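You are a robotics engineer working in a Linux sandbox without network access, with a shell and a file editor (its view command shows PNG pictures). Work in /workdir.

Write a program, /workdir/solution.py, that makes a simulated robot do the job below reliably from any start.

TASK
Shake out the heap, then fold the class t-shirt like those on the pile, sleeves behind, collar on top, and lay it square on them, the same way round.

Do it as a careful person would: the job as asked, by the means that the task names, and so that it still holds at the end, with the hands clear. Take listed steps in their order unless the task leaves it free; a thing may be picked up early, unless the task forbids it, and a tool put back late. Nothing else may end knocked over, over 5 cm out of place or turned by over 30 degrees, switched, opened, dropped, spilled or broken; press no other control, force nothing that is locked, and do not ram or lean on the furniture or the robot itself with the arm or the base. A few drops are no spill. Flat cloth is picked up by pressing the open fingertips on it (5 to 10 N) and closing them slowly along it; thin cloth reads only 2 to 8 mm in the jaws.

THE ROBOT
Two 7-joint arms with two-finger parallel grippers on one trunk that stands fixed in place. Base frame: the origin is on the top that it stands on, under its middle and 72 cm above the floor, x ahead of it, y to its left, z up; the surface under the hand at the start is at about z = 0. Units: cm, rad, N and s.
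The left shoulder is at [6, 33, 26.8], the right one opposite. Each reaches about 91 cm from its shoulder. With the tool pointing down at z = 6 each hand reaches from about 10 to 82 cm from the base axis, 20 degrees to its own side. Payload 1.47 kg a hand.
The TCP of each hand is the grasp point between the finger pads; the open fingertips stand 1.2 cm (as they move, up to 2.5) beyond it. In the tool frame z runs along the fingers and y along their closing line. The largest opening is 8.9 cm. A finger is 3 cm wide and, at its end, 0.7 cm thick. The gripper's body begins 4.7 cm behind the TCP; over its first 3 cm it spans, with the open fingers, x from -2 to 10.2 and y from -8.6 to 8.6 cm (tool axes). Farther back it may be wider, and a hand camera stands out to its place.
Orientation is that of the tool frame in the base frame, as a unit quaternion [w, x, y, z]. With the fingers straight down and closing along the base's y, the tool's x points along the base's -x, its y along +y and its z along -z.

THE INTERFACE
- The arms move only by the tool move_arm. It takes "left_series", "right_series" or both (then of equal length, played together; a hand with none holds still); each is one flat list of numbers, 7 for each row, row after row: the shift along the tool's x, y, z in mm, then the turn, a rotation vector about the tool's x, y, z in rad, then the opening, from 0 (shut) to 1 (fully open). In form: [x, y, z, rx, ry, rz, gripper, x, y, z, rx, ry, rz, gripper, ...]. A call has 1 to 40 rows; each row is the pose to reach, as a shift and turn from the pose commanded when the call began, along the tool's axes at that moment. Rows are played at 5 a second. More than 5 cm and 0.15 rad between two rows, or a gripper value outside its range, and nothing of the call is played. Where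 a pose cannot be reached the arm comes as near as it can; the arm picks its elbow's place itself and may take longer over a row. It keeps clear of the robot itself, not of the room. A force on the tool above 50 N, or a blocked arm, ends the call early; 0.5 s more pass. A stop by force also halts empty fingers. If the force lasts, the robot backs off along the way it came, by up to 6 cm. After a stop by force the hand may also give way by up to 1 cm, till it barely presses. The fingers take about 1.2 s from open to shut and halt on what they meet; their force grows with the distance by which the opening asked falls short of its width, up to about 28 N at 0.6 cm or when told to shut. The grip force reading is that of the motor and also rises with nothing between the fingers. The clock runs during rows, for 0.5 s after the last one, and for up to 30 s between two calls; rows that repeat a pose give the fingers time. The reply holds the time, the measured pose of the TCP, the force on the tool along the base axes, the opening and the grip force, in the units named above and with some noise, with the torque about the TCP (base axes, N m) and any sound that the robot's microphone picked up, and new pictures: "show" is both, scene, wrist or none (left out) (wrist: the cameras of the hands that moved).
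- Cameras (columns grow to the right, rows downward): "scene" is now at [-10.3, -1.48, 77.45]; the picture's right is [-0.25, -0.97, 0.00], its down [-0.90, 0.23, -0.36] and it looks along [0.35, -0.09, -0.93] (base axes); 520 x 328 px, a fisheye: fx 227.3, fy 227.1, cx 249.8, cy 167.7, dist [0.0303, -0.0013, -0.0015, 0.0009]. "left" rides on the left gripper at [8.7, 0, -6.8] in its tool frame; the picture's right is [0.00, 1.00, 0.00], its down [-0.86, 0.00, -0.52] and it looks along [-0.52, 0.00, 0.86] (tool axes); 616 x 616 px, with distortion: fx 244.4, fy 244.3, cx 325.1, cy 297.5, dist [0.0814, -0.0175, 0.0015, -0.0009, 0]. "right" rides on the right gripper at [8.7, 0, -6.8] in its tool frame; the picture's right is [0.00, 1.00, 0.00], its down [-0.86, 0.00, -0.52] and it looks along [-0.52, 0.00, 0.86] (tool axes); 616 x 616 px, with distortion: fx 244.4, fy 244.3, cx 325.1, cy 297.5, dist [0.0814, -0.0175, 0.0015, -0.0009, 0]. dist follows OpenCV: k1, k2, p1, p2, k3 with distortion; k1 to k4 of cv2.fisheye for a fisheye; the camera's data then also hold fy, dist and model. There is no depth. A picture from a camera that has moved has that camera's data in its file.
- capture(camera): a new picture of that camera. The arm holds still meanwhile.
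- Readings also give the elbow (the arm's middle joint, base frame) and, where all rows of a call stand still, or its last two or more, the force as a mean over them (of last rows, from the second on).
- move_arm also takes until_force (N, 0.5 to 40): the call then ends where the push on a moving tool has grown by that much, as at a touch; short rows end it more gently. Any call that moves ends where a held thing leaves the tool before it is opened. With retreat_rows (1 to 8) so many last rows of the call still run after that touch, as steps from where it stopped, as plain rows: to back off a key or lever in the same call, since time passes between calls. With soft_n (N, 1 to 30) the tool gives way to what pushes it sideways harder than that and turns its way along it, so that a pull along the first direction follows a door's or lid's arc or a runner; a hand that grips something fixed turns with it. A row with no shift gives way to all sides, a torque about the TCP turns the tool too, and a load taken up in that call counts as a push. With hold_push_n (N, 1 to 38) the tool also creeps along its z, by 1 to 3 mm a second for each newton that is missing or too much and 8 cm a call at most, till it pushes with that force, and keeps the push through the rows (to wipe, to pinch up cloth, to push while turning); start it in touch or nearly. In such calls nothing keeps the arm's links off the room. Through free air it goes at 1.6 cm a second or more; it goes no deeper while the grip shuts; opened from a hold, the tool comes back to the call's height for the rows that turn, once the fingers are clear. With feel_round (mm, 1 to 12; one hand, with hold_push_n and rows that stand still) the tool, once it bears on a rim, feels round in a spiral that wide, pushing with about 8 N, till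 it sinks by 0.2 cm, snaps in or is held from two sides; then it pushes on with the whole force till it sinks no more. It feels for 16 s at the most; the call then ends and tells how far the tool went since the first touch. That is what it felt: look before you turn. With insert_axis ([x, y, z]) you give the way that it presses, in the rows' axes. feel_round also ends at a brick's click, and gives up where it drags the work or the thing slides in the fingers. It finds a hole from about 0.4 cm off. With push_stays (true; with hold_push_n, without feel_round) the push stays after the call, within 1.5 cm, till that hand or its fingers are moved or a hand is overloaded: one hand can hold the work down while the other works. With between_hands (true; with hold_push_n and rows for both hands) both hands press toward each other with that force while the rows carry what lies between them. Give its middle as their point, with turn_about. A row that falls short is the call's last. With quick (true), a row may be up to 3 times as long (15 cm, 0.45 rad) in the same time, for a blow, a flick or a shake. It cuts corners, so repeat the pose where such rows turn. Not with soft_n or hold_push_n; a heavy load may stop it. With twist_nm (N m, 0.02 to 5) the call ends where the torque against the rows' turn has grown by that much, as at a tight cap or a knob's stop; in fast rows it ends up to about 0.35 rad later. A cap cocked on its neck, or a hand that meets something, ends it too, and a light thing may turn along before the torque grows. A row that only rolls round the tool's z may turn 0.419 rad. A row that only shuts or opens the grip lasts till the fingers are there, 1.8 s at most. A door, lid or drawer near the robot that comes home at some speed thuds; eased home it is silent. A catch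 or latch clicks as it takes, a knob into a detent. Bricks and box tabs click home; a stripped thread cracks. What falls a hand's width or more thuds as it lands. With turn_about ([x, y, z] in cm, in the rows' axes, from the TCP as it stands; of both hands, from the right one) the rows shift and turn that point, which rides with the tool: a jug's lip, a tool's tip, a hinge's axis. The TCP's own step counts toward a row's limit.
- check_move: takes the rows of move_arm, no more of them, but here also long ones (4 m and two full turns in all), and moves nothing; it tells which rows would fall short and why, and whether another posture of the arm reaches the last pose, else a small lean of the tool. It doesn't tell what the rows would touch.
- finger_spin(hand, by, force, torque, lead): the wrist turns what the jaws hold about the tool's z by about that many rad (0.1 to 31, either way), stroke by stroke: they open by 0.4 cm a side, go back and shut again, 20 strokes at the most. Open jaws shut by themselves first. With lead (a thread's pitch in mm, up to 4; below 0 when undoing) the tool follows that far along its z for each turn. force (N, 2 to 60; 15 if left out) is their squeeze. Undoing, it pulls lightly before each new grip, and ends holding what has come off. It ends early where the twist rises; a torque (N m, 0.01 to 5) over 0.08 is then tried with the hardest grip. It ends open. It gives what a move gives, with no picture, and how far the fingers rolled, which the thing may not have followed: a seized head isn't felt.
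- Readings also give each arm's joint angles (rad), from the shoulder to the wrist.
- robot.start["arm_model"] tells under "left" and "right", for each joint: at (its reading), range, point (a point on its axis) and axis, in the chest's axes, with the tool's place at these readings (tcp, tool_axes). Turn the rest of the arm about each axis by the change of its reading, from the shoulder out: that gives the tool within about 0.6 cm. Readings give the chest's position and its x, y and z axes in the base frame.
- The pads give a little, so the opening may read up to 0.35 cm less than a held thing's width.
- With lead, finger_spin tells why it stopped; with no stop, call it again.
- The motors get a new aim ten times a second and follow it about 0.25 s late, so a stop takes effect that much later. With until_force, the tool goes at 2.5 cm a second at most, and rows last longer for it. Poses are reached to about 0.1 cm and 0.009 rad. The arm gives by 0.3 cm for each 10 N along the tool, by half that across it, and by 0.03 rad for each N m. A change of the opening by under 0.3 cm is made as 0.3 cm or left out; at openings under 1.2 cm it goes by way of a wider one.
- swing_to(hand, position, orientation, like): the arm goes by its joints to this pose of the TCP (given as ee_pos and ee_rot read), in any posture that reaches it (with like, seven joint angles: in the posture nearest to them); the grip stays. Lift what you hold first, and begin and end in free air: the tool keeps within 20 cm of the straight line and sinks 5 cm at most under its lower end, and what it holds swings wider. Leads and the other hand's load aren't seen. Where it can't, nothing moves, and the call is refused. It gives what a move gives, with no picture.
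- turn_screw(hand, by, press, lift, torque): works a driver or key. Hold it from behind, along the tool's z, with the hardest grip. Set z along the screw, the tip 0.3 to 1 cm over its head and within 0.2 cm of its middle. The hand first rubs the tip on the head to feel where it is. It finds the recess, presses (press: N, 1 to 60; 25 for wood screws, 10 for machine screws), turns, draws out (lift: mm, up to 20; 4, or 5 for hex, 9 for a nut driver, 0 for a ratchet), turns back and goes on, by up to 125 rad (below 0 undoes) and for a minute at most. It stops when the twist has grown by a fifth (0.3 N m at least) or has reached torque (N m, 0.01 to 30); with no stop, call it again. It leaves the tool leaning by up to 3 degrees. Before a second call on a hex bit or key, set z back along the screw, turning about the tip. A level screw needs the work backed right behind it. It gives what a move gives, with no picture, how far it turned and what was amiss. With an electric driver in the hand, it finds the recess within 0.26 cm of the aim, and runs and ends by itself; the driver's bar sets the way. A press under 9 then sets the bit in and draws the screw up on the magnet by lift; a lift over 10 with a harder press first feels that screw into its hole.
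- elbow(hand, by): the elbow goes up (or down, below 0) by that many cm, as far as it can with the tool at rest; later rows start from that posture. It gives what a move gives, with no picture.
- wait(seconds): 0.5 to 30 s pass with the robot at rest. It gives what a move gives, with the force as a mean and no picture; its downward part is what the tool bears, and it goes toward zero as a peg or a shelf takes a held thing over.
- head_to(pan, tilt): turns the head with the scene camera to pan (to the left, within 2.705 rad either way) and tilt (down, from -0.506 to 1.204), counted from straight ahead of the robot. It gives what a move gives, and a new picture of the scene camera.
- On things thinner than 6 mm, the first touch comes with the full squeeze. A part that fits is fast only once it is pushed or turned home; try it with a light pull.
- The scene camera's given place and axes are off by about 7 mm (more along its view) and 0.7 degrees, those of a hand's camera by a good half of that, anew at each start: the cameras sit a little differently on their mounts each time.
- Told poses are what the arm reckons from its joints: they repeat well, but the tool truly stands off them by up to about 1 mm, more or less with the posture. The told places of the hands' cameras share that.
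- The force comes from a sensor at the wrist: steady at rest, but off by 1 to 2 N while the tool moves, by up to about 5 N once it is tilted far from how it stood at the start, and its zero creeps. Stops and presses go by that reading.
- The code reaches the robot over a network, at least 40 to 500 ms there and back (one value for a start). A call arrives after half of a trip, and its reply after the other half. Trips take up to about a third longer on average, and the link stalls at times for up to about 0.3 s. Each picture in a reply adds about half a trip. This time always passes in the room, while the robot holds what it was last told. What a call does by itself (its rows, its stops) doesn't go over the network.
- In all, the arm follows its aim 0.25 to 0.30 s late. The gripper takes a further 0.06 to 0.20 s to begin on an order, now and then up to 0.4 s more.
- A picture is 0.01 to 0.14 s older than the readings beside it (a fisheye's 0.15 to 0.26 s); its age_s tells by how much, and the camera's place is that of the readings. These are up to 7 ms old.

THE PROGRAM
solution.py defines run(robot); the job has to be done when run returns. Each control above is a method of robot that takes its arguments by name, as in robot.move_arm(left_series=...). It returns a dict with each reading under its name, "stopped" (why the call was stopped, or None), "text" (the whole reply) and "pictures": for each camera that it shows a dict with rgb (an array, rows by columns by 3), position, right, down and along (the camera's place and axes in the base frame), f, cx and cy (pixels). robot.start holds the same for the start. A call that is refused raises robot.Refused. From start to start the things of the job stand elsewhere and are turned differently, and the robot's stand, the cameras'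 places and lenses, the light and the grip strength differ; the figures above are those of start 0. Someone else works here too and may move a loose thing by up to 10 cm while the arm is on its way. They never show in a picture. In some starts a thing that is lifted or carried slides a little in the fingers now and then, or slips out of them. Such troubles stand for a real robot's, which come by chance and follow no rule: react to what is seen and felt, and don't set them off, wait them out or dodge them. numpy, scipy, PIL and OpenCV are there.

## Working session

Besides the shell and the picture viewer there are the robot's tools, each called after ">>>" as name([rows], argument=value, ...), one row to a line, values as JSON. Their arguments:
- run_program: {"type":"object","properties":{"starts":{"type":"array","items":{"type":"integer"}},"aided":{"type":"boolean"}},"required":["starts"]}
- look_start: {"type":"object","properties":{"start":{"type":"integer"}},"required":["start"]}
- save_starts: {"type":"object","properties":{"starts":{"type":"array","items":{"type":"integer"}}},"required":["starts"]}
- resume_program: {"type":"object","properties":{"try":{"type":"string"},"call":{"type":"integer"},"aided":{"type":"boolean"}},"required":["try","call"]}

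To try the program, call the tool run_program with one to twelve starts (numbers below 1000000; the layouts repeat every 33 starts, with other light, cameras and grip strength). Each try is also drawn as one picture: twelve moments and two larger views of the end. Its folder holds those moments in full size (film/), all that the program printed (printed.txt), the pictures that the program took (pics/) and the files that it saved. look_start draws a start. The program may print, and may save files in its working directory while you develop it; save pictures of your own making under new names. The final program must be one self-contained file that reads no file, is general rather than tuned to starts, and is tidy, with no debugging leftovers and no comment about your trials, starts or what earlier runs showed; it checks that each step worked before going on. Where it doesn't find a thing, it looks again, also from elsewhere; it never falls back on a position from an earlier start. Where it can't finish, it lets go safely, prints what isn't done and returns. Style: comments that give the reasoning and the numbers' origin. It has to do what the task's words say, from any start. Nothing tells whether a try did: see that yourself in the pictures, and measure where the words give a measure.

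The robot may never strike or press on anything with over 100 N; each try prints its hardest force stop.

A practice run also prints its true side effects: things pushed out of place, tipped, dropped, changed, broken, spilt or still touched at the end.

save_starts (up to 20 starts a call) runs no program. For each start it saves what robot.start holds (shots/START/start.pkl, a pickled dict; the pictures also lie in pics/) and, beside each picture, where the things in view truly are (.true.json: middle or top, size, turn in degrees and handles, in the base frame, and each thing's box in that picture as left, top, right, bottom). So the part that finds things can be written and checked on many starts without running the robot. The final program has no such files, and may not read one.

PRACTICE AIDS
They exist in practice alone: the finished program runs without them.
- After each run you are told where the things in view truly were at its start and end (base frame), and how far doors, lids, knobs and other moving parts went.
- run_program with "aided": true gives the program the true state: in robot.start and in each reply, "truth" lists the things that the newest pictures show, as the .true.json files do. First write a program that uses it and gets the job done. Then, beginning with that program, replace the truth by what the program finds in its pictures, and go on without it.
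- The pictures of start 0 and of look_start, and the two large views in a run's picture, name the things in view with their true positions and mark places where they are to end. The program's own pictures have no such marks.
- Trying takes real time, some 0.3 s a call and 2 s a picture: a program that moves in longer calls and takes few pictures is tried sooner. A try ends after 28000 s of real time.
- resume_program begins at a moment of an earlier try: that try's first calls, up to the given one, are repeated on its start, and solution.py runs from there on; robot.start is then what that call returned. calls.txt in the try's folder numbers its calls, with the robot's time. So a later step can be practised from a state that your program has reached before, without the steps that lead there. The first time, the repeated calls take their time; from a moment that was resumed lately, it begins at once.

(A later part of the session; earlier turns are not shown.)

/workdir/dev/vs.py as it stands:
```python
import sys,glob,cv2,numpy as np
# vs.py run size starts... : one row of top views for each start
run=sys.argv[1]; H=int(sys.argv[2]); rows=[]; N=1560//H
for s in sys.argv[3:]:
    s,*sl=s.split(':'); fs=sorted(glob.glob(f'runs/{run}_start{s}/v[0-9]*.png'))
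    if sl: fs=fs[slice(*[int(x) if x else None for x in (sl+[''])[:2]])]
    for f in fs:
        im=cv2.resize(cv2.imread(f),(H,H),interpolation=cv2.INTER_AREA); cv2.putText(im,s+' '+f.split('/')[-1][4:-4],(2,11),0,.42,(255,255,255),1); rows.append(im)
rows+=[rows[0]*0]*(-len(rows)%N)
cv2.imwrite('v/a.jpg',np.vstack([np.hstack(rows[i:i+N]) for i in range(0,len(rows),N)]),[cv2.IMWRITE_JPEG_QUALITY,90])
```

```bash
cd /workdir; cat > dev/lg.sh <<'E'
# lg.sh run starts...: the lines of the log that are not calls, and the calls that stopped
r=$1; shift
for s in "$@"; do echo "== $s: $(sed -e 's/ q[-0-9.,]*//g' runs/${r}_start$s/log.txt | grep -v 'truth \|^bf\|Traceback\|File \|\^\^\|^\[\]\|   held' | awk '/^[0-9]+ \[/{n=$1; if ($0 ~ /stopped|short|blocked/ && $0 !~ /as much as was asked/) {sub(/ L .* F-?[0-9]+ /," "); print substr($0,1,170)}; next} {print "@" n " " substr($0,1,190)}' | tr -s ' ' | tr '\n' ';')"; done
E
bash dev/lg.sh 027 114 109 121 104 112 120 100 105
```

```text
== 114: @16 pile -16.3,-10.3 -49.1 21.2,17.3,5.9;@16 final L-1: 32,20 -108 L1: 19,-23 48 S1: 22,-15 51 S-1: 40,-19 132;@46 diag;@68 hem [-1] 33.0;@72 notflat t=189 43.0,37.5 print 0 18,18,19,19,20,19,13,8,4 17,18,19,19,20,18,17,15,12 rough 6;@81 sleeves -1 print 0;@100 hem [1] 24.3;@107 FLAT t=281 40.9,29.6 print 24 -12.7,1.4 15,15,15,15,15,15,19,18,16 15,15,15,15,15,15,20,22,17 rough 7;@119 side 23.9,23.4,23.1,29.3,27.1 rough 6;@130 side 18.4,17.7,17.7,17.6,18.1 rough 5;@143 packet 30,-13 48 LW 22.3,19.3 w 18.4,19.2,19.7,19.8,19.1 out 0.2,0.3 fill 0.93 pr 0.9,-0.7 rough 6;@149 pile -16.8,-10.0 -49.4 21.1,17.4,5.9;@149 station -5.0,13.6 174;@161 packet 20,12 167 LW 22.4,19.6 w 18.7,19.0,19.7,20.1,19.3 out 0.2,0.4 fill 0.93 pr 0.9,-0.6 rough 5;@161 room push l 1 -2.2 lean0 0.00;@179 packet -5,14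 178 LW 22.7,19.2 w 18.5,18.8,19.3,18.5,18.5 out 0.2,0.3 fill 0.93 pr 1.5,-0.7 rough 7;@179 room lifting_ways lr 30 -0.2 lean0 0.10;193 [3263 t=449.5 c=39] follow<travel right hand out of reach, approached as far as the arm can: row 3 (row 3: the arm would meet the robot's body; short by 1.3 cm and 0;@209 ONPILE t=486 off -1.4,1.2 ext 10.3,11.8 12.5,9.8 w 19.2,20.2,21.1,20.9,18.6 rough 6;@209 END corners -11.6,10.0,-11.7,-8.8,8.9,-7.7,6.1,11.1 own 7.0,7.9,3.4,-3.5,3.8,2.1,3.6,1.0 neck 8.7,0.1 top 10.0;@217 ONPILE t=499 off -0.0,-0.2 ext 10.9,11.5 11.4,10.5 w 19.0,20.0,21.8,21.4,19.8 rough 5 is not of the pile's size;@217 END corners -10.4,8.7,-10.8,-8.9,10.1,-8.2,6.4,10.8 own 7.2,7.8,4.6,-4.4,4.6,1.2,4.4,0.8 neck 9.7,-0.2 top 9.9;@217 FAULT ["is not of the pile's size"];@217 SAYS Not done: the folded shirt is not of the pile's size.;
== 109: @10 pile;@28 pile -23.7,-3.1 -64.8 21.0,17.3,5.9;@28 final L-1: 30,21 -108 L1: 17,-17 48 S-1: 37,19 -135 S1: 19,18 -57;@55 diag;@72 sleeves 1 print 17;@96 hem [-1] 27.1;@101 notflat t=278 40.0,30.0 print 22 -10.4,-4.9 15,15,15,15,15,14,14,15,15 15,15,15,15,15,15,14,14,12 rough 7;@109 sleeves 1 print 22;@133 hem [1] 26.2;@137 notflat t=385 38.4,27.6 print 27 -12.9,-2.0 13,13,14,14,14,16,16,16,13 13,13,14,14,14,14,19,20,17 rough 10;@144 sleeves 1 print 27;@168 hem [1] 29.6;@172 FLAT t=489 41.3,31.9 print 18 -13.4,0.4 16,16,16,16,16,16,21,20,19 16,16,16,16,16,16,21,20,18 rough 5;@185 side 25.1,24.8,24.8,30.1,26.9 rough 5;@194 side 18.4,17.4,16.6,16.6,16.3 rough 5;@205 packet 27,-6 47 LW 22.2,18.0 w 17.4,17.5,18.4,18.8,18.1 out 0.3,0.5 fill 0.96 pr 1.0,0.9 rough 7;@209 pile -23.7,-3.1 -64.5 21.0,17.2,5.9;@209 station -7.6,17.6 165;@221 packet 20,13 164 LW 22.2,18.2 w 17.5,17.5,18.3,19.0,18.2 out 0.2,0.4 fill 0.93 pr 1.0,0.8 rough 5;@240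 packet -6,17 164 LW 22.8,17.9 w 17.4,17.5,18.4,19.0,18.2 out 0.1,0.6 fill 0.94 pr 1.9,1.1 rough 6;@240 room lifting_ways lr 30 1.1 lean0 0.03;@240 lack lr 4.1;@240 lack r 4.1;@240 lack r 4.5;@240 lack r 4.1;@260 ONPILE t=722 off -2.4,1.3 ext 10.1,11.7 13.0,9.2 w 17.3,18.3,19.9,20.8,20.5 rough 8;@260 END corners -11.8,9.0,-12.2,-7.2,7.7,-9.4,7.1,10.5 own 5.5,4.7,6.0,-3.4,1.8,0.6,-0.1,2.2 neck 8.0,-0.0 top 10.3;@268 ONPILE t=738 off 0.5,-0.8 ext 11.4,11.0 11.9,10.0 w 17.5,18.3,19.5,20.8,20.7 rough 6;@268 END corners -10.7,7.9,-9.9,-8.6,9.7,-9.5,7.9,9.7 own 6.0,4.7,6.6,-4.0,3.3,0.3,1.5,1.7 neck 10.3,-0.6 top 10.2;
== 121: @9 pile;@21 pile -21.4,-5.9 -65.6 21.1,17.5,6.0;@21 final L-1: 32,20 -108 L1: 17,-23 54 S-1: 36,17 -138 S1: 19,-13 51;@63 diag;@83 sleeves -1 print 0;88 [1321 t=202.4 c=31] lay_down<spread left hand out of reach, approached as far as the arm can: row 15 (row 15: the arm would meet the robot's body; short by 1.2 cm and;@108 hem [1] 29.9;@112 FLAT t=255 42.2,31.8 print 14 -14.1,0.2 16,16,16,16,16,16,18,19,17 16,16,16,16,16,16,19,19,18 rough 5;@122 side 24.9,24.3,24.0,26.7,26.5 rough 4;@136 side 19.1,18.6,18.2,17.6,17.5 rough 4;@151 packet 26,-12 53 LW 22.2,19.9 w 18.4,19.0,20.5,21.2,20.0 out 0.3,0.7 fill 0.94 pr 2.3,-0.5 rough 8;@154 pile -22.7,-5.8 -65.6 21.0,17.4,6.0;@154 station -6.4,16.2 171;@164 packet 19,12 168 LW 22.1,20.1 w 18.6,19.0,20.3,20.9,20.3 out 0.2,0.4 fill 0.94 pr 2.0,-0.6 rough 5;@182 packet -5,17 171 LW 22.6,20.1 w 18.5,19.1,20.5,21.0,20.4 out 0.2,0.5 fill 0.94 pr 2.8,-0.7 rough 6;@182 room lifting_ways lr 22 0.6 lean0 0.10;@210 ONPILE t=456 off -2.0,0.4 ext 10.9,11.2 12.7,11.2 w 18.9,20.0,21.7,22.3,21.9 rough 7 is not of the pile's size;@210 END corners -11.7,9.3,-11.5,-9.4,7.2,-10.2,7.0,11.0 own 6.4,5.3,6.0,-4.3,3.5,0.5,3.0,-0.4 neck 8.8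,0.6 top 9.7;@219 ONPILE t=472 off 0.5,-0.5 ext 11.2,11.1 11.7,11.7 w 19.1,19.6,21.4,22.8,21.9 rough 7 is not of the pile's size;@219 END corners -11.2,8.5,-10.9,-9.2,8.7,-10.5,8.1,10.7 own 7.4,5.3,6.9,-4.3,4.8,0.2,3.5,-0.4 neck 10.2,0.4 top 9.7;@219 FAULT ["is not of the pile's size"];@219 SAYS Not done: the folded shirt is not of the pile's size.;
== 104: @18 pile -20.7,-13.6 -72.6 21.1,17.4,5.7;@18 final L-1: 32,20 -108 L1: 19,-23 48 S1: 22,-13 51 S-1: 40,-18 135;@47 diag;@66 sleeves 1 print 0;@90 hem [1] 30.7;@95 FLAT t=259 41.4,31.9 print 19 -13.9,0.6 16,16,16,16,16,17,18,18,17 16,16,16,16,16,16,20,20,19 rough 5;@105 side 24.0,23.6,23.5,27.7,27.1 rough 5;@115 side 18.2,17.6,16.5,15.9,15.4 rough 5;@127 packet 28,-12 46 LW 21.9,18.6 w 16.6,17.1,18.8,19.3,19.1 out 0.2,1.0 fill 0.91 pr 2.2,-0.2 rough 7;@131 pile -20.7,-13.5 -73.4 21.0,17.4,5.7;@131 station -5.0,13.6 174;@144 packet 22,13 165 LW 22.1,18.9 w 17.0,17.4,19.0,19.3,19.8 out 0.3,0.9 fill 0.90 pr 2.2,-0.4 rough 7;@144 room push l 1 -1.0 lean0 0.00;@165 packet -5,14 177 LW 23.0,18.4 w 16.8,17.6,18.8,19.5,19.3 out 0.3,0.8 fill 0.92 pr 3.0,0.2 rough 7;@165 room lifting_ways lr 22 -0.1 lean0 0.16;182 [3044 t=452.4 c=38] pinch<lift_onto_pile stopped in row 1 (left hand): the arm was blocked (hand on the other arm); the commanded pose is now the measured one ;183 [3090 t=454.8 c=38] lift_onto_pile<attempt right hand out of reach, approached as far as the arm can: row 8 (row 8: the arm would meet the robot's body; short by 2.3;@192 ONPILE t=479 off -1.2,1.3 ext 11.6,11.5 11.7,10.5 w 17.0,17.5,19.5,21.3,21.2 rough 7 is not of the pile's size;@192 END corners -11.8,7.6,-11.5,-9.3,6.0,-10.7,6.3,9.9 own 7.4,4.3,7.1,-6.6,2.5,0.1,-2.6,0.9 neck 7.9,0.6 top 10.0;@201 ONPILE t=496 off 0.4,-0.3 ext 11.6,10.6 11.1,10.9 w 17.3,17.8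,18.9,21.0,20.7 rough 6;@201 END corners -11.2,7.4,-11.2,-9.5,7.8,-10.0,6.9,9.4 own 7.5,4.3,7.7,-7.5,3.2,-1.0,-1.7,0.4 neck 8.7,-0.5 top 10.1;
== 112: @9 pile;@23 pile -22.0,-9.8 -31.0 21.6,17.8,5.9;@23 final L-1: 32,20 -108 L1: 19,-24 48 S1: 21,-15 51 S-1: 40,-18 135;@58 diag;@69 room lay_by_hem lr 1 0.2 lean0 0.26;@83 hem [-1] 24.7;@87 notflat t=202 42.4,28.6 print 25 -14.4,-2.3 13,13,14,15,15,15,16,18,14 11,13,14,15,15,14,15,15,15 rough 8;@96 sleeves 1 print 25;@121 hem [1] 30.1;@126 FLAT t=299 41.3,31.5 print 26 -13.2,-0.0 16,16,16,16,16,16,18,19,18 15,16,16,16,16,16,21,20,19 rough 5;@138 side 25.3,25.5,25.4,30.7,28.2 rough 4;@149 side 19.2,19.0,18.1,17.9,17.8 rough 4;@162 packet 29,-14 49 LW 23.0,19.7 w 18.8,18.8,20.2,20.9,20.6 out 0.3,0.7 fill 0.95 pr 1.4,1.2 rough 6;@168 pile -22.0,-9.7 -31.2 21.6,17.8,5.9;@168 station -5.0,13.6 177;@180 packet 20,12 166 LW 23.1,20.1 w 18.9,19.2,20.1,20.9,20.9 out 0.2,0.5 fill 0.93 pr 1.3,1.3 rough 5;@180 room push l 1 -0.8 lean0 0.00;@198 packet -5,14 179 LW 22.9,19.1 w 18.5,19.0,19.5,19.8,20.0 out 0.2,0.7 fill 0.96 pr 2.0,1.4 rough 6;@198 room lifting_ways lr 29 -0.0 lean0 0.11;@198 lack lr 2.6;205 [2892 t=458.0 c=44] follow<travel right hand out of reach, approached as far as the arm can: row 10 (row 10: the arm would meet the other arm; short by 3.1 cm and 0.;209 [2943 t=464.0 c=44] follow<travel right hand out of reach, approached as far as the arm can: row 2 (row 2: the arm would meet the other arm; short by 3.4 cm and 0.17;@209 SAYS At 464 s: a hand falls short of where it is sent.;@216 packet -6,14 -91 LW 19.1,21.0 w 20.5,21.0,20.8,21.3,20.0 out 0.2,0.8 fill 0.97 pr 1.6,-1.0 rough 6 is not of the pile's size;@244 diag;@265 hem [-1] 27.7;@273 notflat t=613 41.9,32.2 print 0 16,16,16,16,16,17,22,20,18 16,16,16,16,16,16,20,19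,18 rough 4;@280 sleeves -1 print 0;@290 room lay_by_hem lr 4 -0.7 lean0 0.09;@302 hem [1] 30.0;@308 FLAT t=698 40.9,31.5 print 26 -13.4,0.2 15,16,16,16,16,20,20,20,19 15,16,16,16,16,16,19,19,18 rough 5;@318 side 25.5,25.1,24.9,27.9,27.6 rough 5;@328 side 19.3,18.2,17.3,16.8,16.3 rough 4;@340 packet 28,-13 46 LW 23.2,19.4 w 18.2,18.4,19.8,20.4,19.1 out 0.1,0.7 fill 0.93 pr 1.4,0.7 rough 6;@346 pile -21.9,-9.8 -31.0 21.7,17.8,5.9;@346 station -2.4,15.0 168;@358 packet 20,12 169 LW 23.4,19.4 w 18.0,18.0,19.9,20.8,20.4 out 0.3,1.4 fill 0.94 pr 1.2,0.6 rough 6;@375 packet -2,15 168 LW 23.3,18.9 w 17.4,17.5,19.4,20.1,18.7 out 0.1,1.1 fill 0.94 pr 1.7,0.7 rough 6;@375 room lifting_ways lr 30 0.3 lean0 0.12;@394 ONPILE t=887 off -2.0,0.9 ext 10.5,12.5 13.6,9.9 w 18.4,19.3,20.8,22.3,21.7 rough 6 does not lie square on the pile is not of the pile's size;@394 END corners 6.5,10.6,-12.1,9.0,-12.8,-8.0,7.6,-9.3 own 7.1,9.1,4.8,-3.9,2.3,5.0,4.2,0.7 neck 8.9,-0.2 top 10.9;@403 ONPILE t=904 off 0.2,-0.2 ext 11.3,12.0 12.3,10.6 w 18.3,18.6,20.1,22.4,21.7 rough 7 is not of the pile's size;@403 END corners 8.2,9.4,-11.1,8.5,-11.6,-8.4,8.7,-9.8 own 7.1,9.3,5.5,-4.3,3.2,4.7,4.8,0.9 neck 9.8,-0.7 top 10.7;@403 FAULT ["is not of the pile's size"];@403 SAYS Not done: the folded shirt is not of the pile's size.;
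== 120: @8 pile;@27 pile -18.2,-8.9 -35.4 21.4,18.5,5.9;@27 final L-1: 32,20 -108 L1: 18,-23 54 S1: 22,-15 51 S-1: 40,-18 135;@64 diag;@73 room lay_by_hem lr 4 0.0 lean0 0.16;@85 hem [1] 26.6;@86 notflat t=235 41.1,36.0 print 0 18,18,18,18,18,17,16,12,8 17,18,18,18,17,19,13,6,7 rough 8;@94 sleeves -1 print 0;@122 hem [-1] 26.9;@128 notflat t=351 40.0,26.6 print 12 -12.8,-2.9 15,14,14,13,12,11,13,14,15 14,14,13,12,12,11,13,13,10 rough 9;@138 sleeves 1 print 12;@163 hem [1] 30.0;@168 FLAT t=470 41.7,31.6 print 25 -13.9,0.2 15,16,16,16,16,16,19,19,18 16,16,16,16,16,16,20,19,19 rough 5;@178 side 24.8,24.8,24.5,28.7,26.8 rough 5;@189 side 19.8,18.7,18.0,17.9,18.0 rough 4;@205 packet 28,-13 60 LW 23.4,20.7 w 18.8,19.6,21.3,21.9,21.4 out 0.3,0.6 fill 0.92 pr 1.7,0.0 rough 7;@209 pile -17.9,-8.7 -34.5 21.4,17.8,5.9;@209 station -3.6,15.0 174;@221 packet 19,13 168 LW 23.7,20.9 w 19.3,20.2,21.5,21.9,21.3 out 0.2,0.7 fill 0.92 pr 1.4,-0.3 rough 5;232 [4148 t=635.5 c=43] slide<push left hand out of reach, approached as far as the arm can: row 4 (row 4: the arm would meet the robot's body; short by 0.3 cm and 0.0 r;@240 packet -3,14 175 LW 23.7,20.0 w 18.8,19.7,20.6,20.1,20.9 out 0.4,0.6 fill 0.93 pr 1.9,-0.1 rough 6;@240 room lifting_ways lr 30 -0.6 lean0 0.08;@258 ONPILE t=697 off -2.1,0.9 ext 10.5,12.3 13.3,10.8 w 19.1,21.1,22.4,21.6,22.8 rough 6 does not lie square on the pile is not of the pile's size;@258 END corners 7.6,12.2,-11.8,10.4,-13.3,-7.8,7.1,-10.0 own 7.1,6.6,2.9,-7.4,4.1,1.8,4.2,1.7 neck 9.1,0.6 top 9.5;@266 ONPILE t=714 off 0.4,-0.2 ext 11.9,11.7 12.0,11.7 w 18.8,20.5,23.0,22.6,22.5 rough 5 is not of the pile's size;@266 END corners 8.7,11.8,-10.1,9.4,-11.7,-8.1,8.9,-10.6 own 7.8,6.4,4.4,-8.0,5.8,1.2,5.7,1.4 neck 10.7,0.2 top 9.7;@266 FAULT ["is not of the pile's size"];@266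 SAYS Not done: the folded shirt is not of the pile's size.;
== 100: @10 pile;@26 pile -25.9,-18.6 -48.4 21.2,17.5,5.9;@26 final L1: 16,-23 45 L-1: 34,17 -114 S1: 20,-17 51 S-1: 37,-19 135;@57 diag;@79 hem [-1] 33.1;@82 notflat t=192 39.0,35.9 print 21 -19.0,-5.7 17,18,18,19,20,20,22,13,5 16,17,18,19,20,17,16,15,12 rough 7;89 [1282 t=209.9 c=31] pinch<take_sleeves stopped in row 1 (right hand): the held thing left the tool; the commanded pose is now the measured one ;@94 sleeves 1 print 21;@118 hem [-1] 29.5;@122 notflat t=291 40.0,31.2 print 23 -12.5,2.6 16,16,16,16,15,15,14,14,12 16,16,16,15,15,15,17,17,16 rough 8;@129 sleeves 1 print 23;@153 hem [-1] 30.5;@156 FLAT t=379 41.3,31.0 print 25 -12.2,1.4 16,15,15,16,16,16,18,15,14 15,15,16,16,16,15,18,20,21 rough 5;@174 side 24.8,25.3,25.2,27.4,30.7 rough 5;@191 side 19.2,19.0,18.2,17.9,17.1 rough 4;@191 room tuck_under lr 0 0.1 lean0 0.14;198 [3288 t=462.9 c=40] tuck_under<fold_in_half left hand out of reach, approached as far as the arm can: row 13 (row 13: the arm would meet the other arm; short by 1.4 ;@203 packet 27,5 -114 LW 24.2,20.3 w 18.8,19.8,22.2,21.3,20.3 out 0.4,1.5 fill 0.92 pr 1.1,0.0 rough 6;@207 pile -26.0,-18.7 -47.7 21.1,17.4,5.9;@207 station -2.4,-17.6 -174;@219 packet 20,-11 -170 LW 24.4,20.1 w 18.5,19.6,22.5,20.9,19.9 out 0.4,2.0 fill 0.93 pr 1.3,0.3 rough 6;@219 room push r 2 -1.4 lean0 0.00;@235 packet -2,-17 -174 LW 23.3,20.2 w 18.7,19.9,22.6,21.1,20.1 out 0.6,2.4 fill 0.94 pr 1.1,0.3 rough 5;@235 room lifting_ways lr 20 0.1 lean0 0.24;@235 lack lr 1.6;@256 ONPILE t=575 off -1.9,-1.2 ext 10.6,10.9 13.7,12.6 w 20.4,20.9,23.0,23.2,20.3 rough 7 does not lie square on the pile is not of the pile's size;@256 END corners -11.9,7.9,-11.7,-10.3,10.1,-9.7,6.7,10.2 own 2.5,10.9,4.6,-5.3,5.4,-0.4,5.5,3.0 neck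 10.2,-1.9 top 10.3;@263 ONPILE t=586 off 0.2,0.0 ext 10.8,11.3 12.6,12.0 w 20.2,20.5,22.3,23.2,21.6 rough 6 does not lie square on the pile is not of the pile's size;@263 END corners -10.4,8.5,-10.5,-9.3,11.0,-9.0,9.2,9.8 own 2.7,10.8,4.8,-5.2,5.6,-0.2,6.0,3.2 neck 11.6,-1.0 top 10.9;@263 FAULT ['does not lie square on the pile', "is not of the pile's size"];@263 SAYS Not done: the folded shirt does not lie square on the pile and is not of the pile's size.;
== 105: @10 pile;@25 pile -24.3,-10.1 -30.5 21.1,17.5,5.9;@25 final L-1: 32,17 -114 L1: 17,-23 48 S-1: 38,-12 147 S1: 17,-17 54;@60 diag;@77 sleeves -1 print 0;@105 hem [1] 25.4;@106 notflat t=251 39.7,27.6 print 8 -11.7,2.1 14,14,14,14,13,13,13,13,12 14,14,14,13,14,14,15,17,18 rough 9;@112 sleeves -1 print 8;@124 room lay_by_hem lr 4 -3.0 lean0 0.29;@124 hem [] 30.2;@130 sleeves -1 print 11;@143 room lay_by_hem lr 4 -0.5 lean0 0.09;@159 hem [1] 30.3;@164 FLAT t=395 41.1,31.3 print 11 -13.5,1.0 16,15,16,16,16,16,20,19,18 16,16,16,16,16,16,18,20,18 rough 6;@173 side 24.3,24.1,23.9,26.0,26.0 rough 6;@186 side 17.9,17.9,17.4,17.3,16.7 rough 5;@186 room tuck_under rl 1 0.5 lean0 0.15;@199 packet 27,-13 47 LW 23.0,19.1 w 18.0,18.6,19.6,20.7,18.8 out 0.2,0.9 fill 0.95 pr 1.6,-0.2 rough 8;@205 pile -24.4,-10.1 -29.7 21.1,17.4,5.9;@205 station -6.4,16.2 165;@217 packet 20,12 167 LW 23.0,19.2 w 18.0,18.3,19.8,20.3,18.7 out 0.2,0.7 fill 0.94 pr 1.5,-0.6 rough 6;@234 packet -6,16 165 LW 23.7,19.4 w 18.1,19.2,20.3,20.7,18.8 out 0.2,0.9 fill 0.94 pr 2.1,0.0 rough 7;@234 room lifting_ways lr 30 1.4 lean0 0.02;@234 lack lr 4.3;@234 lack r 4.3;@253 ONPILE t=581 off -1.2,1.5 ext 10.9,10.9 13.1,10.0 w 18.2,19.2,20.4,20.6,20.3 rough 7;@253 END corners 7.8,10.7,-12.7,9.2,-11.4,-8.9,8.3,-9.5 own 5.6,5.2,2.0,-9.3,3.8,0.5,-1.3,3.4 neck 9.6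,1.2 top 9.6;@262 ONPILE t=599 off 0.2,-0.3 ext 12.1,10.3 12.0,11.0 w 18.5,19.3,20.3,21.2,20.5 rough 6;@262 END corners 8.3,9.9,-11.1,9.2,-11.1,-9.0,10.8,-8.5 own 5.7,5.1,2.7,-10.2,3.9,0.4,-1.1,3.0 neck 10.6,0.3 top 10.3;
```

```bash
cd /workdir; python3 - <<'E'
import glob,cv2,numpy as np
rows=[];H=260
for s in (114,109,121,104,112,120,100,105):
    fs=sorted(glob.glob(f'/workdir/runs/027_start{s}/v[0-9]*.png')); k=[i for i,f in enumerate(fs) if 'pile' in f]
    pick=[fs[k[0]-1],fs[k[0]],fs[k[-1]]]
    for f in pick:
        im=cv2.resize(cv2.imread(f),(H,H),interpolation=cv2.INTER_CUBIC); cv2.putText(im,f'{s} '+f.split('/')[-1][4:-4],(2,11),0,.42,(255,255,255),1); rows.append(im)
N=6; rows+=[rows[0]*0]*(-len(rows)%N)
cv2.imwrite('/workdir/v/a.jpg',np.vstack([np.hstack(rows[i:i+N]) for i in range(0,len(rows),N)]),[cv2.IMWRITE_JPEG_QUALITY,90])
E
```

```text
(no output)
```

View /workdir/v/a.jpg

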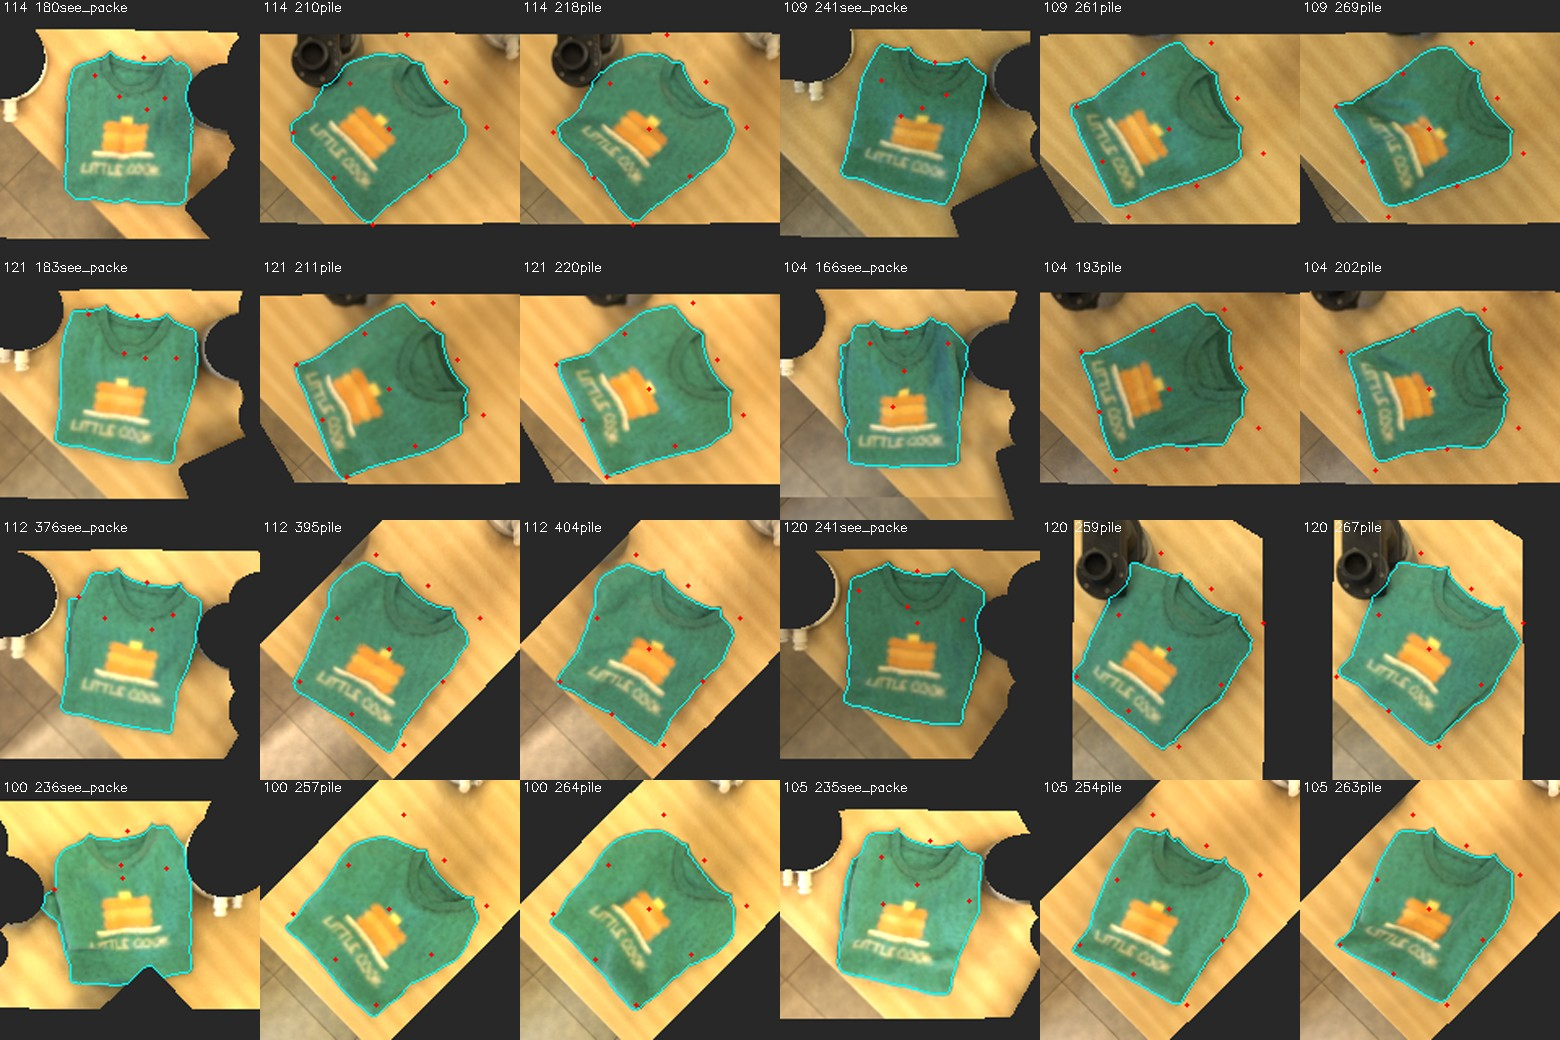

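```bash
cd /workdir; bash dev/lg.sh 027 99 106 103 117; python3 dev/vs.py 027 156 99:3 106:3 117:3 114:3:7 109:3:10 112:3:7 120:3:9 100:3:9 105:3:10
```

```text
== 99: @12 pile 30.3,-9.6 -128.7 21.3,17.6,5.9;@12 final L1: -55,16 -12 L-1: -18,1 153 S-1: -19,5 141 S1: -49,17 -6;@49 diag;@74 hem [-1] 33.3;@77 notflat t=199 44.2,39.0 print 18 -23.2,-5.3 17,19,20,20,20,18,15,6,6 18,19,19,19,20,18,17,14,10 rough 4;@83 sleeves 1 print 18;84 [1546 t=226.5 c=30] lay_down<spread stopped in row 11 (right hand): the held thing left the tool; the commanded pose is now the measured one ;@84 SAYS At 226 s: the cloth is not in the right hand.;112 [2090 t=294.9 c=32] follow<travel stopped in row 13 (left hand): the held thing left the tool; the commanded pose is now the measured one ;@112 SAYS At 295 s: the cloth is not in the left hand.;@148 diag;@165 sleeves -1 print 0;168 [2995 t=425.7 c=38] stretch<lay_down stopped in row 1 (left hand): the held thing left the tool; the commanded pose is now the measured one ;@168 SAYS At 426 s: the cloth is not in the left hand.;@190 OVERTIME;
== 106: @12 pile 33.8,-6.4 -145.0 21.3,17.5,5.9;@12 final L1: -54,16 -12 L-1: -18,1 153 S-1: -20,8 144 S1: -48,17 -6;@64 diag;@83 sleeves 1 print 14;89 [1764 t=219.5 c=30] shake<lay_down right hand out of reach, approached as far as the arm can: row 2 (row 2: the arm is stretched; short by 1.3 cm and 0.0 rad);@121 diag;@148 hem [-1] 28.3;@151 notflat t=369 39.9,27.9 print 0 15,14,14,14,13,12,14,15,14 15,15,14,14,13,13,12,10,8 rough 6;@156 sleeves -1 print 0;@167 room lay_by_hem lr 6 -1.0 lean0 0.16;@175 OVERTIME;
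== 103: @10 pile;@27 pile -17.4,-13.6 -24.4 21.3,17.6,5.9;@27 final L-1: 32,20 -108 L1: 19,-24 48 S1: 22,-15 51 S-1: 40,-18 135;@66 diag;@83 sleeves -1 print 17;@100 sleeves -1 print 17;@109 room lay_by_hem lr 4 -1.3 lean0 0.06;@122 hem [1] 31.0;@126 FLAT t=292 41.2,31.8 print 25 -11.6,0.1 16,16,16,16,16,16,18,19,20 16,16,16,16,16,16,18,21,20 rough 5;@138 side 24.6,24.5,24.5,26.2,28.5 rough 5;145 [2215 t=339.7 c=37] tuck_under<fold_side stopped in row 2 (right hand): the arm was blocked (forearm on something outside); the commanded pose is now the measured one;@145 SAYS At 340 s: stopped in row 2 (right hand): the arm was blocked (forearm on something outside); the commanded pose is now the measured one.;@189 diag;@204 sleeves -1 print 0;@230 hem [-1] 25.0;@234 notflat t=525 41.8,29.0 print 0 14,14,14,15,15,15,15,14,14 14,14,14,15,15,14,17,18,13 rough 8;@241 sleeves -1 print 0;@260 hem [1] 30.8;@265 FLAT t=616 41.3,31.9 print 24 -11.8,-0.4 16,16,16,16,16,16,17,20,20 16,16,16,16,16,16,20,20,21 rough 6;@278 side 24.5,23.8,22.5,26.6,28.2 rough 6;@292 side 19.7,19.1,18.1,17.5,17.7 rough 5;@306 packet 27,-14 47 LW 22.6,20.4 w 18.3,19.9,20.9,22.0,20.0 out 0.2,1.6 fill 0.93 pr 1.9,-1.5 rough 8;@312 pile -17.4,-13.5 -25.2 21.3,17.6,5.9;@312 station -5.0,13.6 177;@324 packet 18,11 169 LW 23.1,20.6 w 18.2,19.7,21.4,22.7,20.2 out 0.0,1.5 fill 0.92 pr 1.8,-1.7 rough 6;@324 room push l 1 -1.6 lean0 0.00;@342 packet -4,15 -179 LW 24.0,20.0 w 18.5,19.5,21.0,21.8,19.8 out 0.3,1.7 fill 0.93 pr 2.8,-0.6 rough 7;@342 room lifting_ways lr 30 -0.5 lean0 0.13;@342 lack lr 2.1;357 [4828 t=791.9 c=54] follow<travel right hand out of reach, approached as far as the arm can: row 3 (row 3: the arm would meet the robot's body; short by 2.3 cm and 0;358 [4834 t=792.9 c=54] follow<travel right hand out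 of reach, approached as far as the arm can: row 1 (row 1: the arm would meet the robot's body; short by 2.4 cm and 0;@358 SAYS At 793 s: a hand falls short of where it is sent.;360 [4849 t=795.5 c=54] follow<travel right hand out of reach, approached as far as the arm can: row 1 (row 1: the arm would meet the robot's body; short by 0.9 cm and 0;362 [4857 t=797.3 c=54] follow<travel right hand out of reach, approached as far as the arm can: row 1 (row 1: the arm would meet the robot's body; short by 0.9 cm and 0;@362 SAYS At 797 s: a hand falls short of where it is sent.;363 [4867 t=799.0 c=54] follow<travel right hand out of reach, approached as far as the arm can: row 1 (row 1: the arm would meet the robot's body; short by 1.8 cm and 0;365 [4878 t=801.0 c=54] follow<travel right hand out of reach, approached as far as the arm can: row 1 (row 1: the arm would meet the robot's body; short by 1.8 cm and 0;@365 SAYS At 801 s: a hand falls short of where it is sent.;366 [4885 t=802.2 c=55] follow<travel right hand out of reach, approached as far as the arm can: row 1 (row 1: the arm would meet the robot's body; short by 5.4 cm and 0;367 [4890 t=803.0 c=55] follow<travel right hand out of reach, approached as far as the arm can: row 1 (row 1: the arm would meet the robot's body; short by 5.4 cm and 0;@367 SAYS At 803 s: a hand falls short of where it is sent.;368 [4897 t=804.0 c=55] follow<travel right hand out of reach, approached as far as the arm can: row 1 (row 1: the arm would meet the robot's body; short by 5.5 cm and 0;370 [4908 t=805.9 c=55] follow<travel right hand out of reach, approached as far as the arm can: row 1 (row 1: the arm would meet the robot's body; short by 5.4 cm and 0;@370 SAYS At 806 s: a hand falls short of where it is sent.;371 [4915 t=807.0 c=55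] follow<travel right hand out of reach, approached as far as the arm can: row 1 (row 1: the arm would meet the robot's body; short by 5.4 cm and 0;372 [4920 t=807.8 c=55] follow<travel right hand out of reach, approached as far as the arm can: row 1 (row 1: the arm would meet the robot's body; short by 5.4 cm and 0;@372 SAYS At 808 s: a hand falls short of where it is sent.;373 [4926 t=808.8 c=55] follow<travel right hand out of reach, approached as far as the arm can: row 1 (row 1: the arm would meet the robot's body; short by 5.4 cm and 0;374 [4931 t=809.7 c=55] follow<travel right hand out of reach, approached as far as the arm can: row 1 (row 1: the arm would meet the robot's body; short by 5.4 cm and 0;@374 SAYS At 810 s: a hand falls short of where it is sent.;375 [4938 t=810.7 c=56] follow<travel right hand out of reach, approached as far as the arm can: row 1 (row 1: the arm would meet the robot's body; short by 5.3 cm and 0;376 [4943 t=811.5 c=56] follow<travel right hand out of reach, approached as far as the arm can: row 1 (row 1: the arm would meet the robot's body; short by 5.3 cm and 0;@376 SAYS At 812 s: a hand falls short of where it is sent.;377 [4954 t=813.1 c=56] follow<travel right hand out of reach, approached as far as the arm can: row 1 (row 1: the arm would meet the robot's body; short by 5.5 cm and 0;378 [4964 t=814.7 c=56] follow<travel right hand out of reach, approached as far as the arm can: row 1 (row 1: the arm would meet the robot's body; short by 5.6 cm and 0;@378 SAYS At 815 s: a hand falls short of where it is sent.;381 [4986 t=818.2 c=56] follow<travel right hand out of reach, approached as far as the arm can: row 1 (row 1: the arm would meet the robot's body; short by 5.4 cm and 0;382 [4992 t=819.1 c=56] follow<travel right hand out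 of reach, approached as far as the arm can: row 1 (row 1: the arm would meet the robot's body; short by 5.4 cm and 0;@382 SAYS At 819 s: a hand falls short of where it is sent.;383 [5000 t=820.1 c=56] follow<travel right hand out of reach, approached as far as the arm can: row 1 (row 1: the arm would meet the robot's body; short by 5.4 cm and 0;384 [5008 t=820.9 c=56] follow<travel right hand out of reach, approached as far as the arm can: row 1 (row 1: the arm would meet the robot's body; short by 5.4 cm and 0;@384 SAYS At 821 s: a hand falls short of where it is sent.;385 [5017 t=822.0 c=57] follow<travel right hand out of reach, approached as far as the arm can: row 1 (row 1: the arm would meet the robot's body; short by 5.4 cm and 0;386 [5022 t=822.9 c=57] follow<travel right hand out of reach, approached as far as the arm can: row 1 (row 1: the arm would meet the robot's body; short by 5.4 cm and 0;@386 SAYS At 823 s: a hand falls short of where it is sent.;387 [5032 t=824.0 c=57] follow<travel right hand out of reach, approached as far as the arm can: row 1 (row 1: the arm would meet the robot's body; short by 5.7 cm and 0;388 [5040 t=824.9 c=57] follow<travel right hand out of reach, approached as far as the arm can: row 1 (row 1: the arm would meet the robot's body; short by 5.7 cm and 0;@388 SAYS At 825 s: a hand falls short of where it is sent.;389 [5048 t=826.0 c=57] follow<travel right hand out of reach, approached as far as the arm can: row 1 (row 1: the arm would meet the robot's body; short by 5.7 cm and 0;390 [5053 t=826.8 c=57] follow<travel right hand out of reach, approached as far as the arm can: row 1 (row 1: the arm would meet the robot's body; short by 5.7 cm and 0;@390 SAYS At 827 s: a hand falls short of where it is sent.;391 [5063 t=827.9 c=57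] follow<travel right hand out of reach, approached as far as the arm can: row 1 (row 1: the arm would meet the robot's body; short by 5.8 cm and 0;392 [5071 t=828.7 c=58] follow<travel right hand out of reach, approached as far as the arm can: row 1 (row 1: the arm would meet the robot's body; short by 5.8 cm and 0;@392 SAYS At 829 s: a hand falls short of where it is sent.;393 [5081 t=829.9 c=58] follow<travel right hand out of reach, approached as far as the arm can: row 1 (row 1: the arm would meet the robot's body; short by 5.9 cm and 0;394 [5089 t=830.7 c=58] follow<travel right hand out of reach, approached as far as the arm can: row 1 (row 1: the arm would meet the robot's body; short by 5.9 cm and 0;@394 SAYS At 831 s: a hand falls short of where it is sent.;395 [5096 t=831.8 c=58] follow<travel right hand out of reach, approached as far as the arm can: row 1 (row 1: the arm would meet the robot's body; short by 5.4 cm and 0;396 [5102 t=832.6 c=58] follow<travel right hand out of reach, approached as far as the arm can: row 1 (row 1: the arm would meet the robot's body; short by 5.4 cm and 0;@396 SAYS At 833 s: a hand falls short of where it is sent.;397 [5109 t=833.7 c=58] follow<travel right hand out of reach, approached as far as the arm can: row 1 (row 1: the arm would meet the robot's body; short by 5.8 cm and 0;398 [5115 t=834.6 c=58] follow<travel right hand out of reach, approached as far as the arm can: row 1 (row 1: the arm would meet the robot's body; short by 5.8 cm and 0;@398 SAYS At 835 s: a hand falls short of where it is sent.;399 [5121 t=835.6 c=59] follow<travel right hand out of reach, approached as far as the arm can: row 1 (row 1: the arm would meet the robot's body; short by 5.4 cm and 0;400 [5125 t=836.4 c=59] follow<travel right hand out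 of reach, approached as far as the arm can: row 1 (row 1: the arm would meet the robot's body; short by 5.3 cm and 0;@400 SAYS At 836 s: a hand falls short of where it is sent.;401 [5132 t=837.5 c=59] follow<travel right hand out of reach, approached as far as the arm can: row 1 (row 1: the arm would meet the robot's body; short by 5.4 cm and 0;402 [5137 t=838.3 c=59] follow<travel right hand out of reach, approached as far as the arm can: row 1 (row 1: the arm would meet the robot's body; short by 5.4 cm and 0;@402 SAYS At 838 s: a hand falls short of where it is sent.;403 [5144 t=839.5 c=59] follow<travel right hand out of reach, approached as far as the arm can: row 1 (row 1: the arm would meet the robot's body; short by 5.6 cm and 0;404 [5149 t=840.3 c=59] follow<travel right hand out of reach, approached as far as the arm can: row 1 (row 1: the arm would meet the robot's body; short by 5.6 cm and 0;@404 SAYS At 840 s: a hand falls short of where it is sent.;405 [5155 t=841.5 c=60] follow<travel right hand out of reach, approached as far as the arm can: row 1 (row 1: the arm would meet the robot's body; short by 5.6 cm and 0;406 [5160 t=842.3 c=60] follow<travel right hand out of reach, approached as far as the arm can: row 1 (row 1: the arm would meet the robot's body; short by 5.7 cm and 0;@406 SAYS At 842 s: a hand falls short of where it is sent.;407 [5167 t=843.5 c=60] follow<travel right hand out of reach, approached as far as the arm can: row 1 (row 1: the arm would meet the robot's body; short by 5.7 cm and 0;408 [5172 t=844.3 c=60] follow<travel right hand out of reach, approached as far as the arm can: row 1 (row 1: the arm would meet the robot's body; short by 5.7 cm and 0;@408 SAYS At 844 s: a hand falls short of where it is sent.;409 [5178 t=845.4 c=60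] follow<travel right hand out of reach, approached as far as the arm can: row 1 (row 1: the arm would meet the robot's body; short by 5.5 cm and 0;410 [5182 t=846.2 c=60] follow<travel right hand out of reach, approached as far as the arm can: row 1 (row 1: the arm would meet the robot's body; short by 5.5 cm and 0;@410 SAYS At 846 s: a hand falls short of where it is sent.;411 [5189 t=847.4 c=60] follow<travel right hand out of reach, approached as far as the arm can: row 1 (row 1: the arm would meet the robot's body; short by 5.6 cm and 0;412 [5194 t=848.2 c=60] follow<travel right hand out of reach, approached as far as the arm can: row 1 (row 1: the arm would meet the robot's body; short by 5.6 cm and 0;@412 SAYS At 848 s: a hand falls short of where it is sent.;413 [5200 t=849.3 c=61] follow<travel right hand out of reach, approached as far as the arm can: row 1 (row 1: the arm would meet the robot's body; short by 5.7 cm and 0;414 [5205 t=850.1 c=61] follow<travel right hand out of reach, approached as far as the arm can: row 1 (row 1: the arm would meet the robot's body; short by 5.7 cm and 0;@414 SAYS At 850 s: a hand falls short of where it is sent.;415 [5211 t=851.1 c=61] follow<travel right hand out of reach, approached as far as the arm can: row 1 (row 1: the arm would meet the robot's body; short by 5.7 cm and 0;416 [5216 t=852.0 c=61] follow<travel right hand out of reach, approached as far as the arm can: row 1 (row 1: the arm would meet the robot's body; short by 5.7 cm and 0;@416 SAYS At 852 s: a hand falls short of where it is sent.;417 [5223 t=853.0 c=61] follow<travel right hand out of reach, approached as far as the arm can: row 1 (row 1: the arm would meet the robot's body; short by 5.5 cm and 0;418 [5228 t=853.9 c=61] follow<travel right hand out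 of reach, approached as far as the arm can: row 1 (row 1: the arm would meet the robot's body; short by 5.5 cm and 0;@418 SAYS At 854 s: a hand falls short of where it is sent.;419 [5235 t=854.9 c=61] follow<travel right hand out of reach, approached as far as the arm can: row 1 (row 1: the arm would meet the robot's body; short by 5.3 cm and 0;420 [5240 t=855.9 c=61] follow<travel right hand out of reach, approached as far as the arm can: row 1 (row 1: the arm would meet the robot's body; short by 5.3 cm and 0;@420 SAYS At 856 s: a hand falls short of where it is sent.;421 [5246 t=856.8 c=62] follow<travel right hand out of reach, approached as far as the arm can: row 1 (row 1: the arm would meet the robot's body; short by 5.4 cm and 0;422 [5251 t=857.7 c=62] follow<travel right hand out of reach, approached as far as the arm can: row 1 (row 1: the arm would meet the robot's body; short by 5.3 cm and 0;@422 SAYS At 858 s: a hand falls short of where it is sent.;423 [5258 t=858.8 c=62] follow<travel right hand out of reach, approached as far as the arm can: row 1 (row 1: the arm would meet the robot's body; short by 5.5 cm and 0;424 [5262 t=859.6 c=62] follow<travel right hand out of reach, approached as far as the arm can: row 1 (row 1: the arm would meet the robot's body; short by 5.5 cm and 0;@424 SAYS At 860 s: a hand falls short of where it is sent.;425 [5272 t=860.6 c=62] follow<travel right hand out of reach, approached as far as the arm can: row 1 (row 1: the arm would meet the robot's body; short by 5.6 cm and 0;426 [5279 t=861.5 c=62] follow<travel right hand out of reach, approached as far as the arm can: row 1 (row 1: the arm would meet the robot's body; short by 5.6 cm and 0;@426 SAYS At 862 s: a hand falls short of where it is sent.;427 [5287 t=862.5 c=62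] follow<travel right hand out of reach, approached as far as the arm can: row 1 (row 1: the arm would meet the robot's body; short by 5.4 cm and 0;428 [5295 t=863.3 c=62] follow<travel right hand out of reach, approached as far as the arm can: row 1 (row 1: the arm would meet the robot's body; short by 5.4 cm and 0;@428 SAYS At 863 s: a hand falls short of where it is sent.;429 [5305 t=864.4 c=62] follow<travel right hand out of reach, approached as far as the arm can: row 1 (row 1: the arm would meet the robot's body; short by 5.4 cm and 0;430 [5311 t=865.2 c=62] follow<travel right hand out of reach, approached as far as the arm can: row 1 (row 1: the arm would meet the robot's body; short by 5.4 cm and 0;@430 SAYS At 865 s: a hand falls short of where it is sent.;431 [5318 t=866.3 c=63] follow<travel right hand out of reach, approached as far as the arm can: row 1 (row 1: the arm would meet the robot's body; short by 5.4 cm and 0;432 [5324 t=867.1 c=63] follow<travel right hand out of reach, approached as far as the arm can: row 1 (row 1: the arm would meet the robot's body; short by 5.4 cm and 0;@432 SAYS At 867 s: a hand falls short of where it is sent.;433 [5334 t=868.2 c=63] follow<travel right hand out of reach, approached as far as the arm can: row 1 (row 1: the arm would meet the robot's body; short by 5.6 cm and 0;434 [5341 t=869.1 c=63] follow<travel right hand out of reach, approached as far as the arm can: row 1 (row 1: the arm would meet the robot's body; short by 5.6 cm and 0;@434 SAYS At 869 s: a hand falls short of where it is sent.;435 [5350 t=870.1 c=63] follow<travel right hand out of reach, approached as far as the arm can: row 1 (row 1: the arm would meet the robot's body; short by 5.5 cm and 0;436 [5355 t=871.0 c=63] follow<travel right hand out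 of reach, approached as far as the arm can: row 1 (row 1: the arm would meet the robot's body; short by 5.5 cm and 0;@436 SAYS At 871 s: a hand falls short of where it is sent.;437 [5361 t=872.1 c=64] follow<travel right hand out of reach, approached as far as the arm can: row 1 (row 1: the arm would meet the robot's body; short by 5.4 cm and 0;438 [5366 t=872.9 c=64] follow<travel right hand out of reach, approached as far as the arm can: row 1 (row 1: the arm would meet the robot's body; short by 5.4 cm and 0;@438 SAYS At 873 s: a hand falls short of where it is sent.;439 [5372 t=874.0 c=64] follow<travel right hand out of reach, approached as far as the arm can: row 1 (row 1: the arm would meet the robot's body; short by 5.4 cm and 0;440 [5377 t=874.9 c=64] follow<travel right hand out of reach, approached as far as the arm can: row 1 (row 1: the arm would meet the robot's body; short by 5.4 cm and 0;@440 SAYS At 875 s: a hand falls short of where it is sent.;441 [5383 t=875.8 c=64] follow<travel right hand out of reach, approached as far as the arm can: row 1 (row 1: the arm would meet the robot's body; short by 5.5 cm and 0;442 [5387 t=876.7 c=64] follow<travel right hand out of reach, approached as far as the arm can: row 1 (row 1: the arm would meet the robot's body; short by 5.5 cm and 0;@442 SAYS At 877 s: a hand falls short of where it is sent.;443 [5393 t=877.7 c=64] follow<travel right hand out of reach, approached as far as the arm can: row 1 (row 1: the arm would meet the robot's body; short by 5.6 cm and 0;444 [5398 t=878.5 c=64] follow<travel right hand out of reach, approached as far as the arm can: row 1 (row 1: the arm would meet the robot's body; short by 5.6 cm and 0;@444 SAYS At 878 s: a hand falls short of where it is sent.;445 [5403 t=879.5 c=64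] follow<travel right hand out of reach, approached as far as the arm can: row 1 (row 1: the arm would meet the robot's body; short by 5.6 cm and 0;@445 OVERTIME;
== 117: @9 pile;@28 pile -19.8,-10.3 -46.7 21.5,17.7,5.9;@28 final L-1: 32,20 -108 L1: 19,-24 48 S1: 21,-15 51 S-1: 40,-18 135;67 [729 t=139.8 c=29] take_diagonal<lay_flat left hand out of reach, approached as far as the arm can: row 3 (row 3: joint 4 at its end (1 is at the shoulder); short by ;@88 diag;@97 room lay_by_hem lr 5 -1.7 lean0 0.05;@114 hem [1] 33.2;@116 notflat t=243 43.6,36.3 print 26 -23.2,-4.3 17,18,19,18,17,17,15,8,8 17,18,18,18,18,16,15,13,9 rough 7;@124 sleeves 1 print 26;@140 sleeves -1 print 26;@174 diag;@195 hem [1] 30.0;@200 notflat t=460 42.1,31.5 print 0 15,16,16,16,16,18,20,18,18 16,16,16,16,16,15,20,19,18 rough 6;@207 sleeves -1 print 0;@210 OVERTIME;
```

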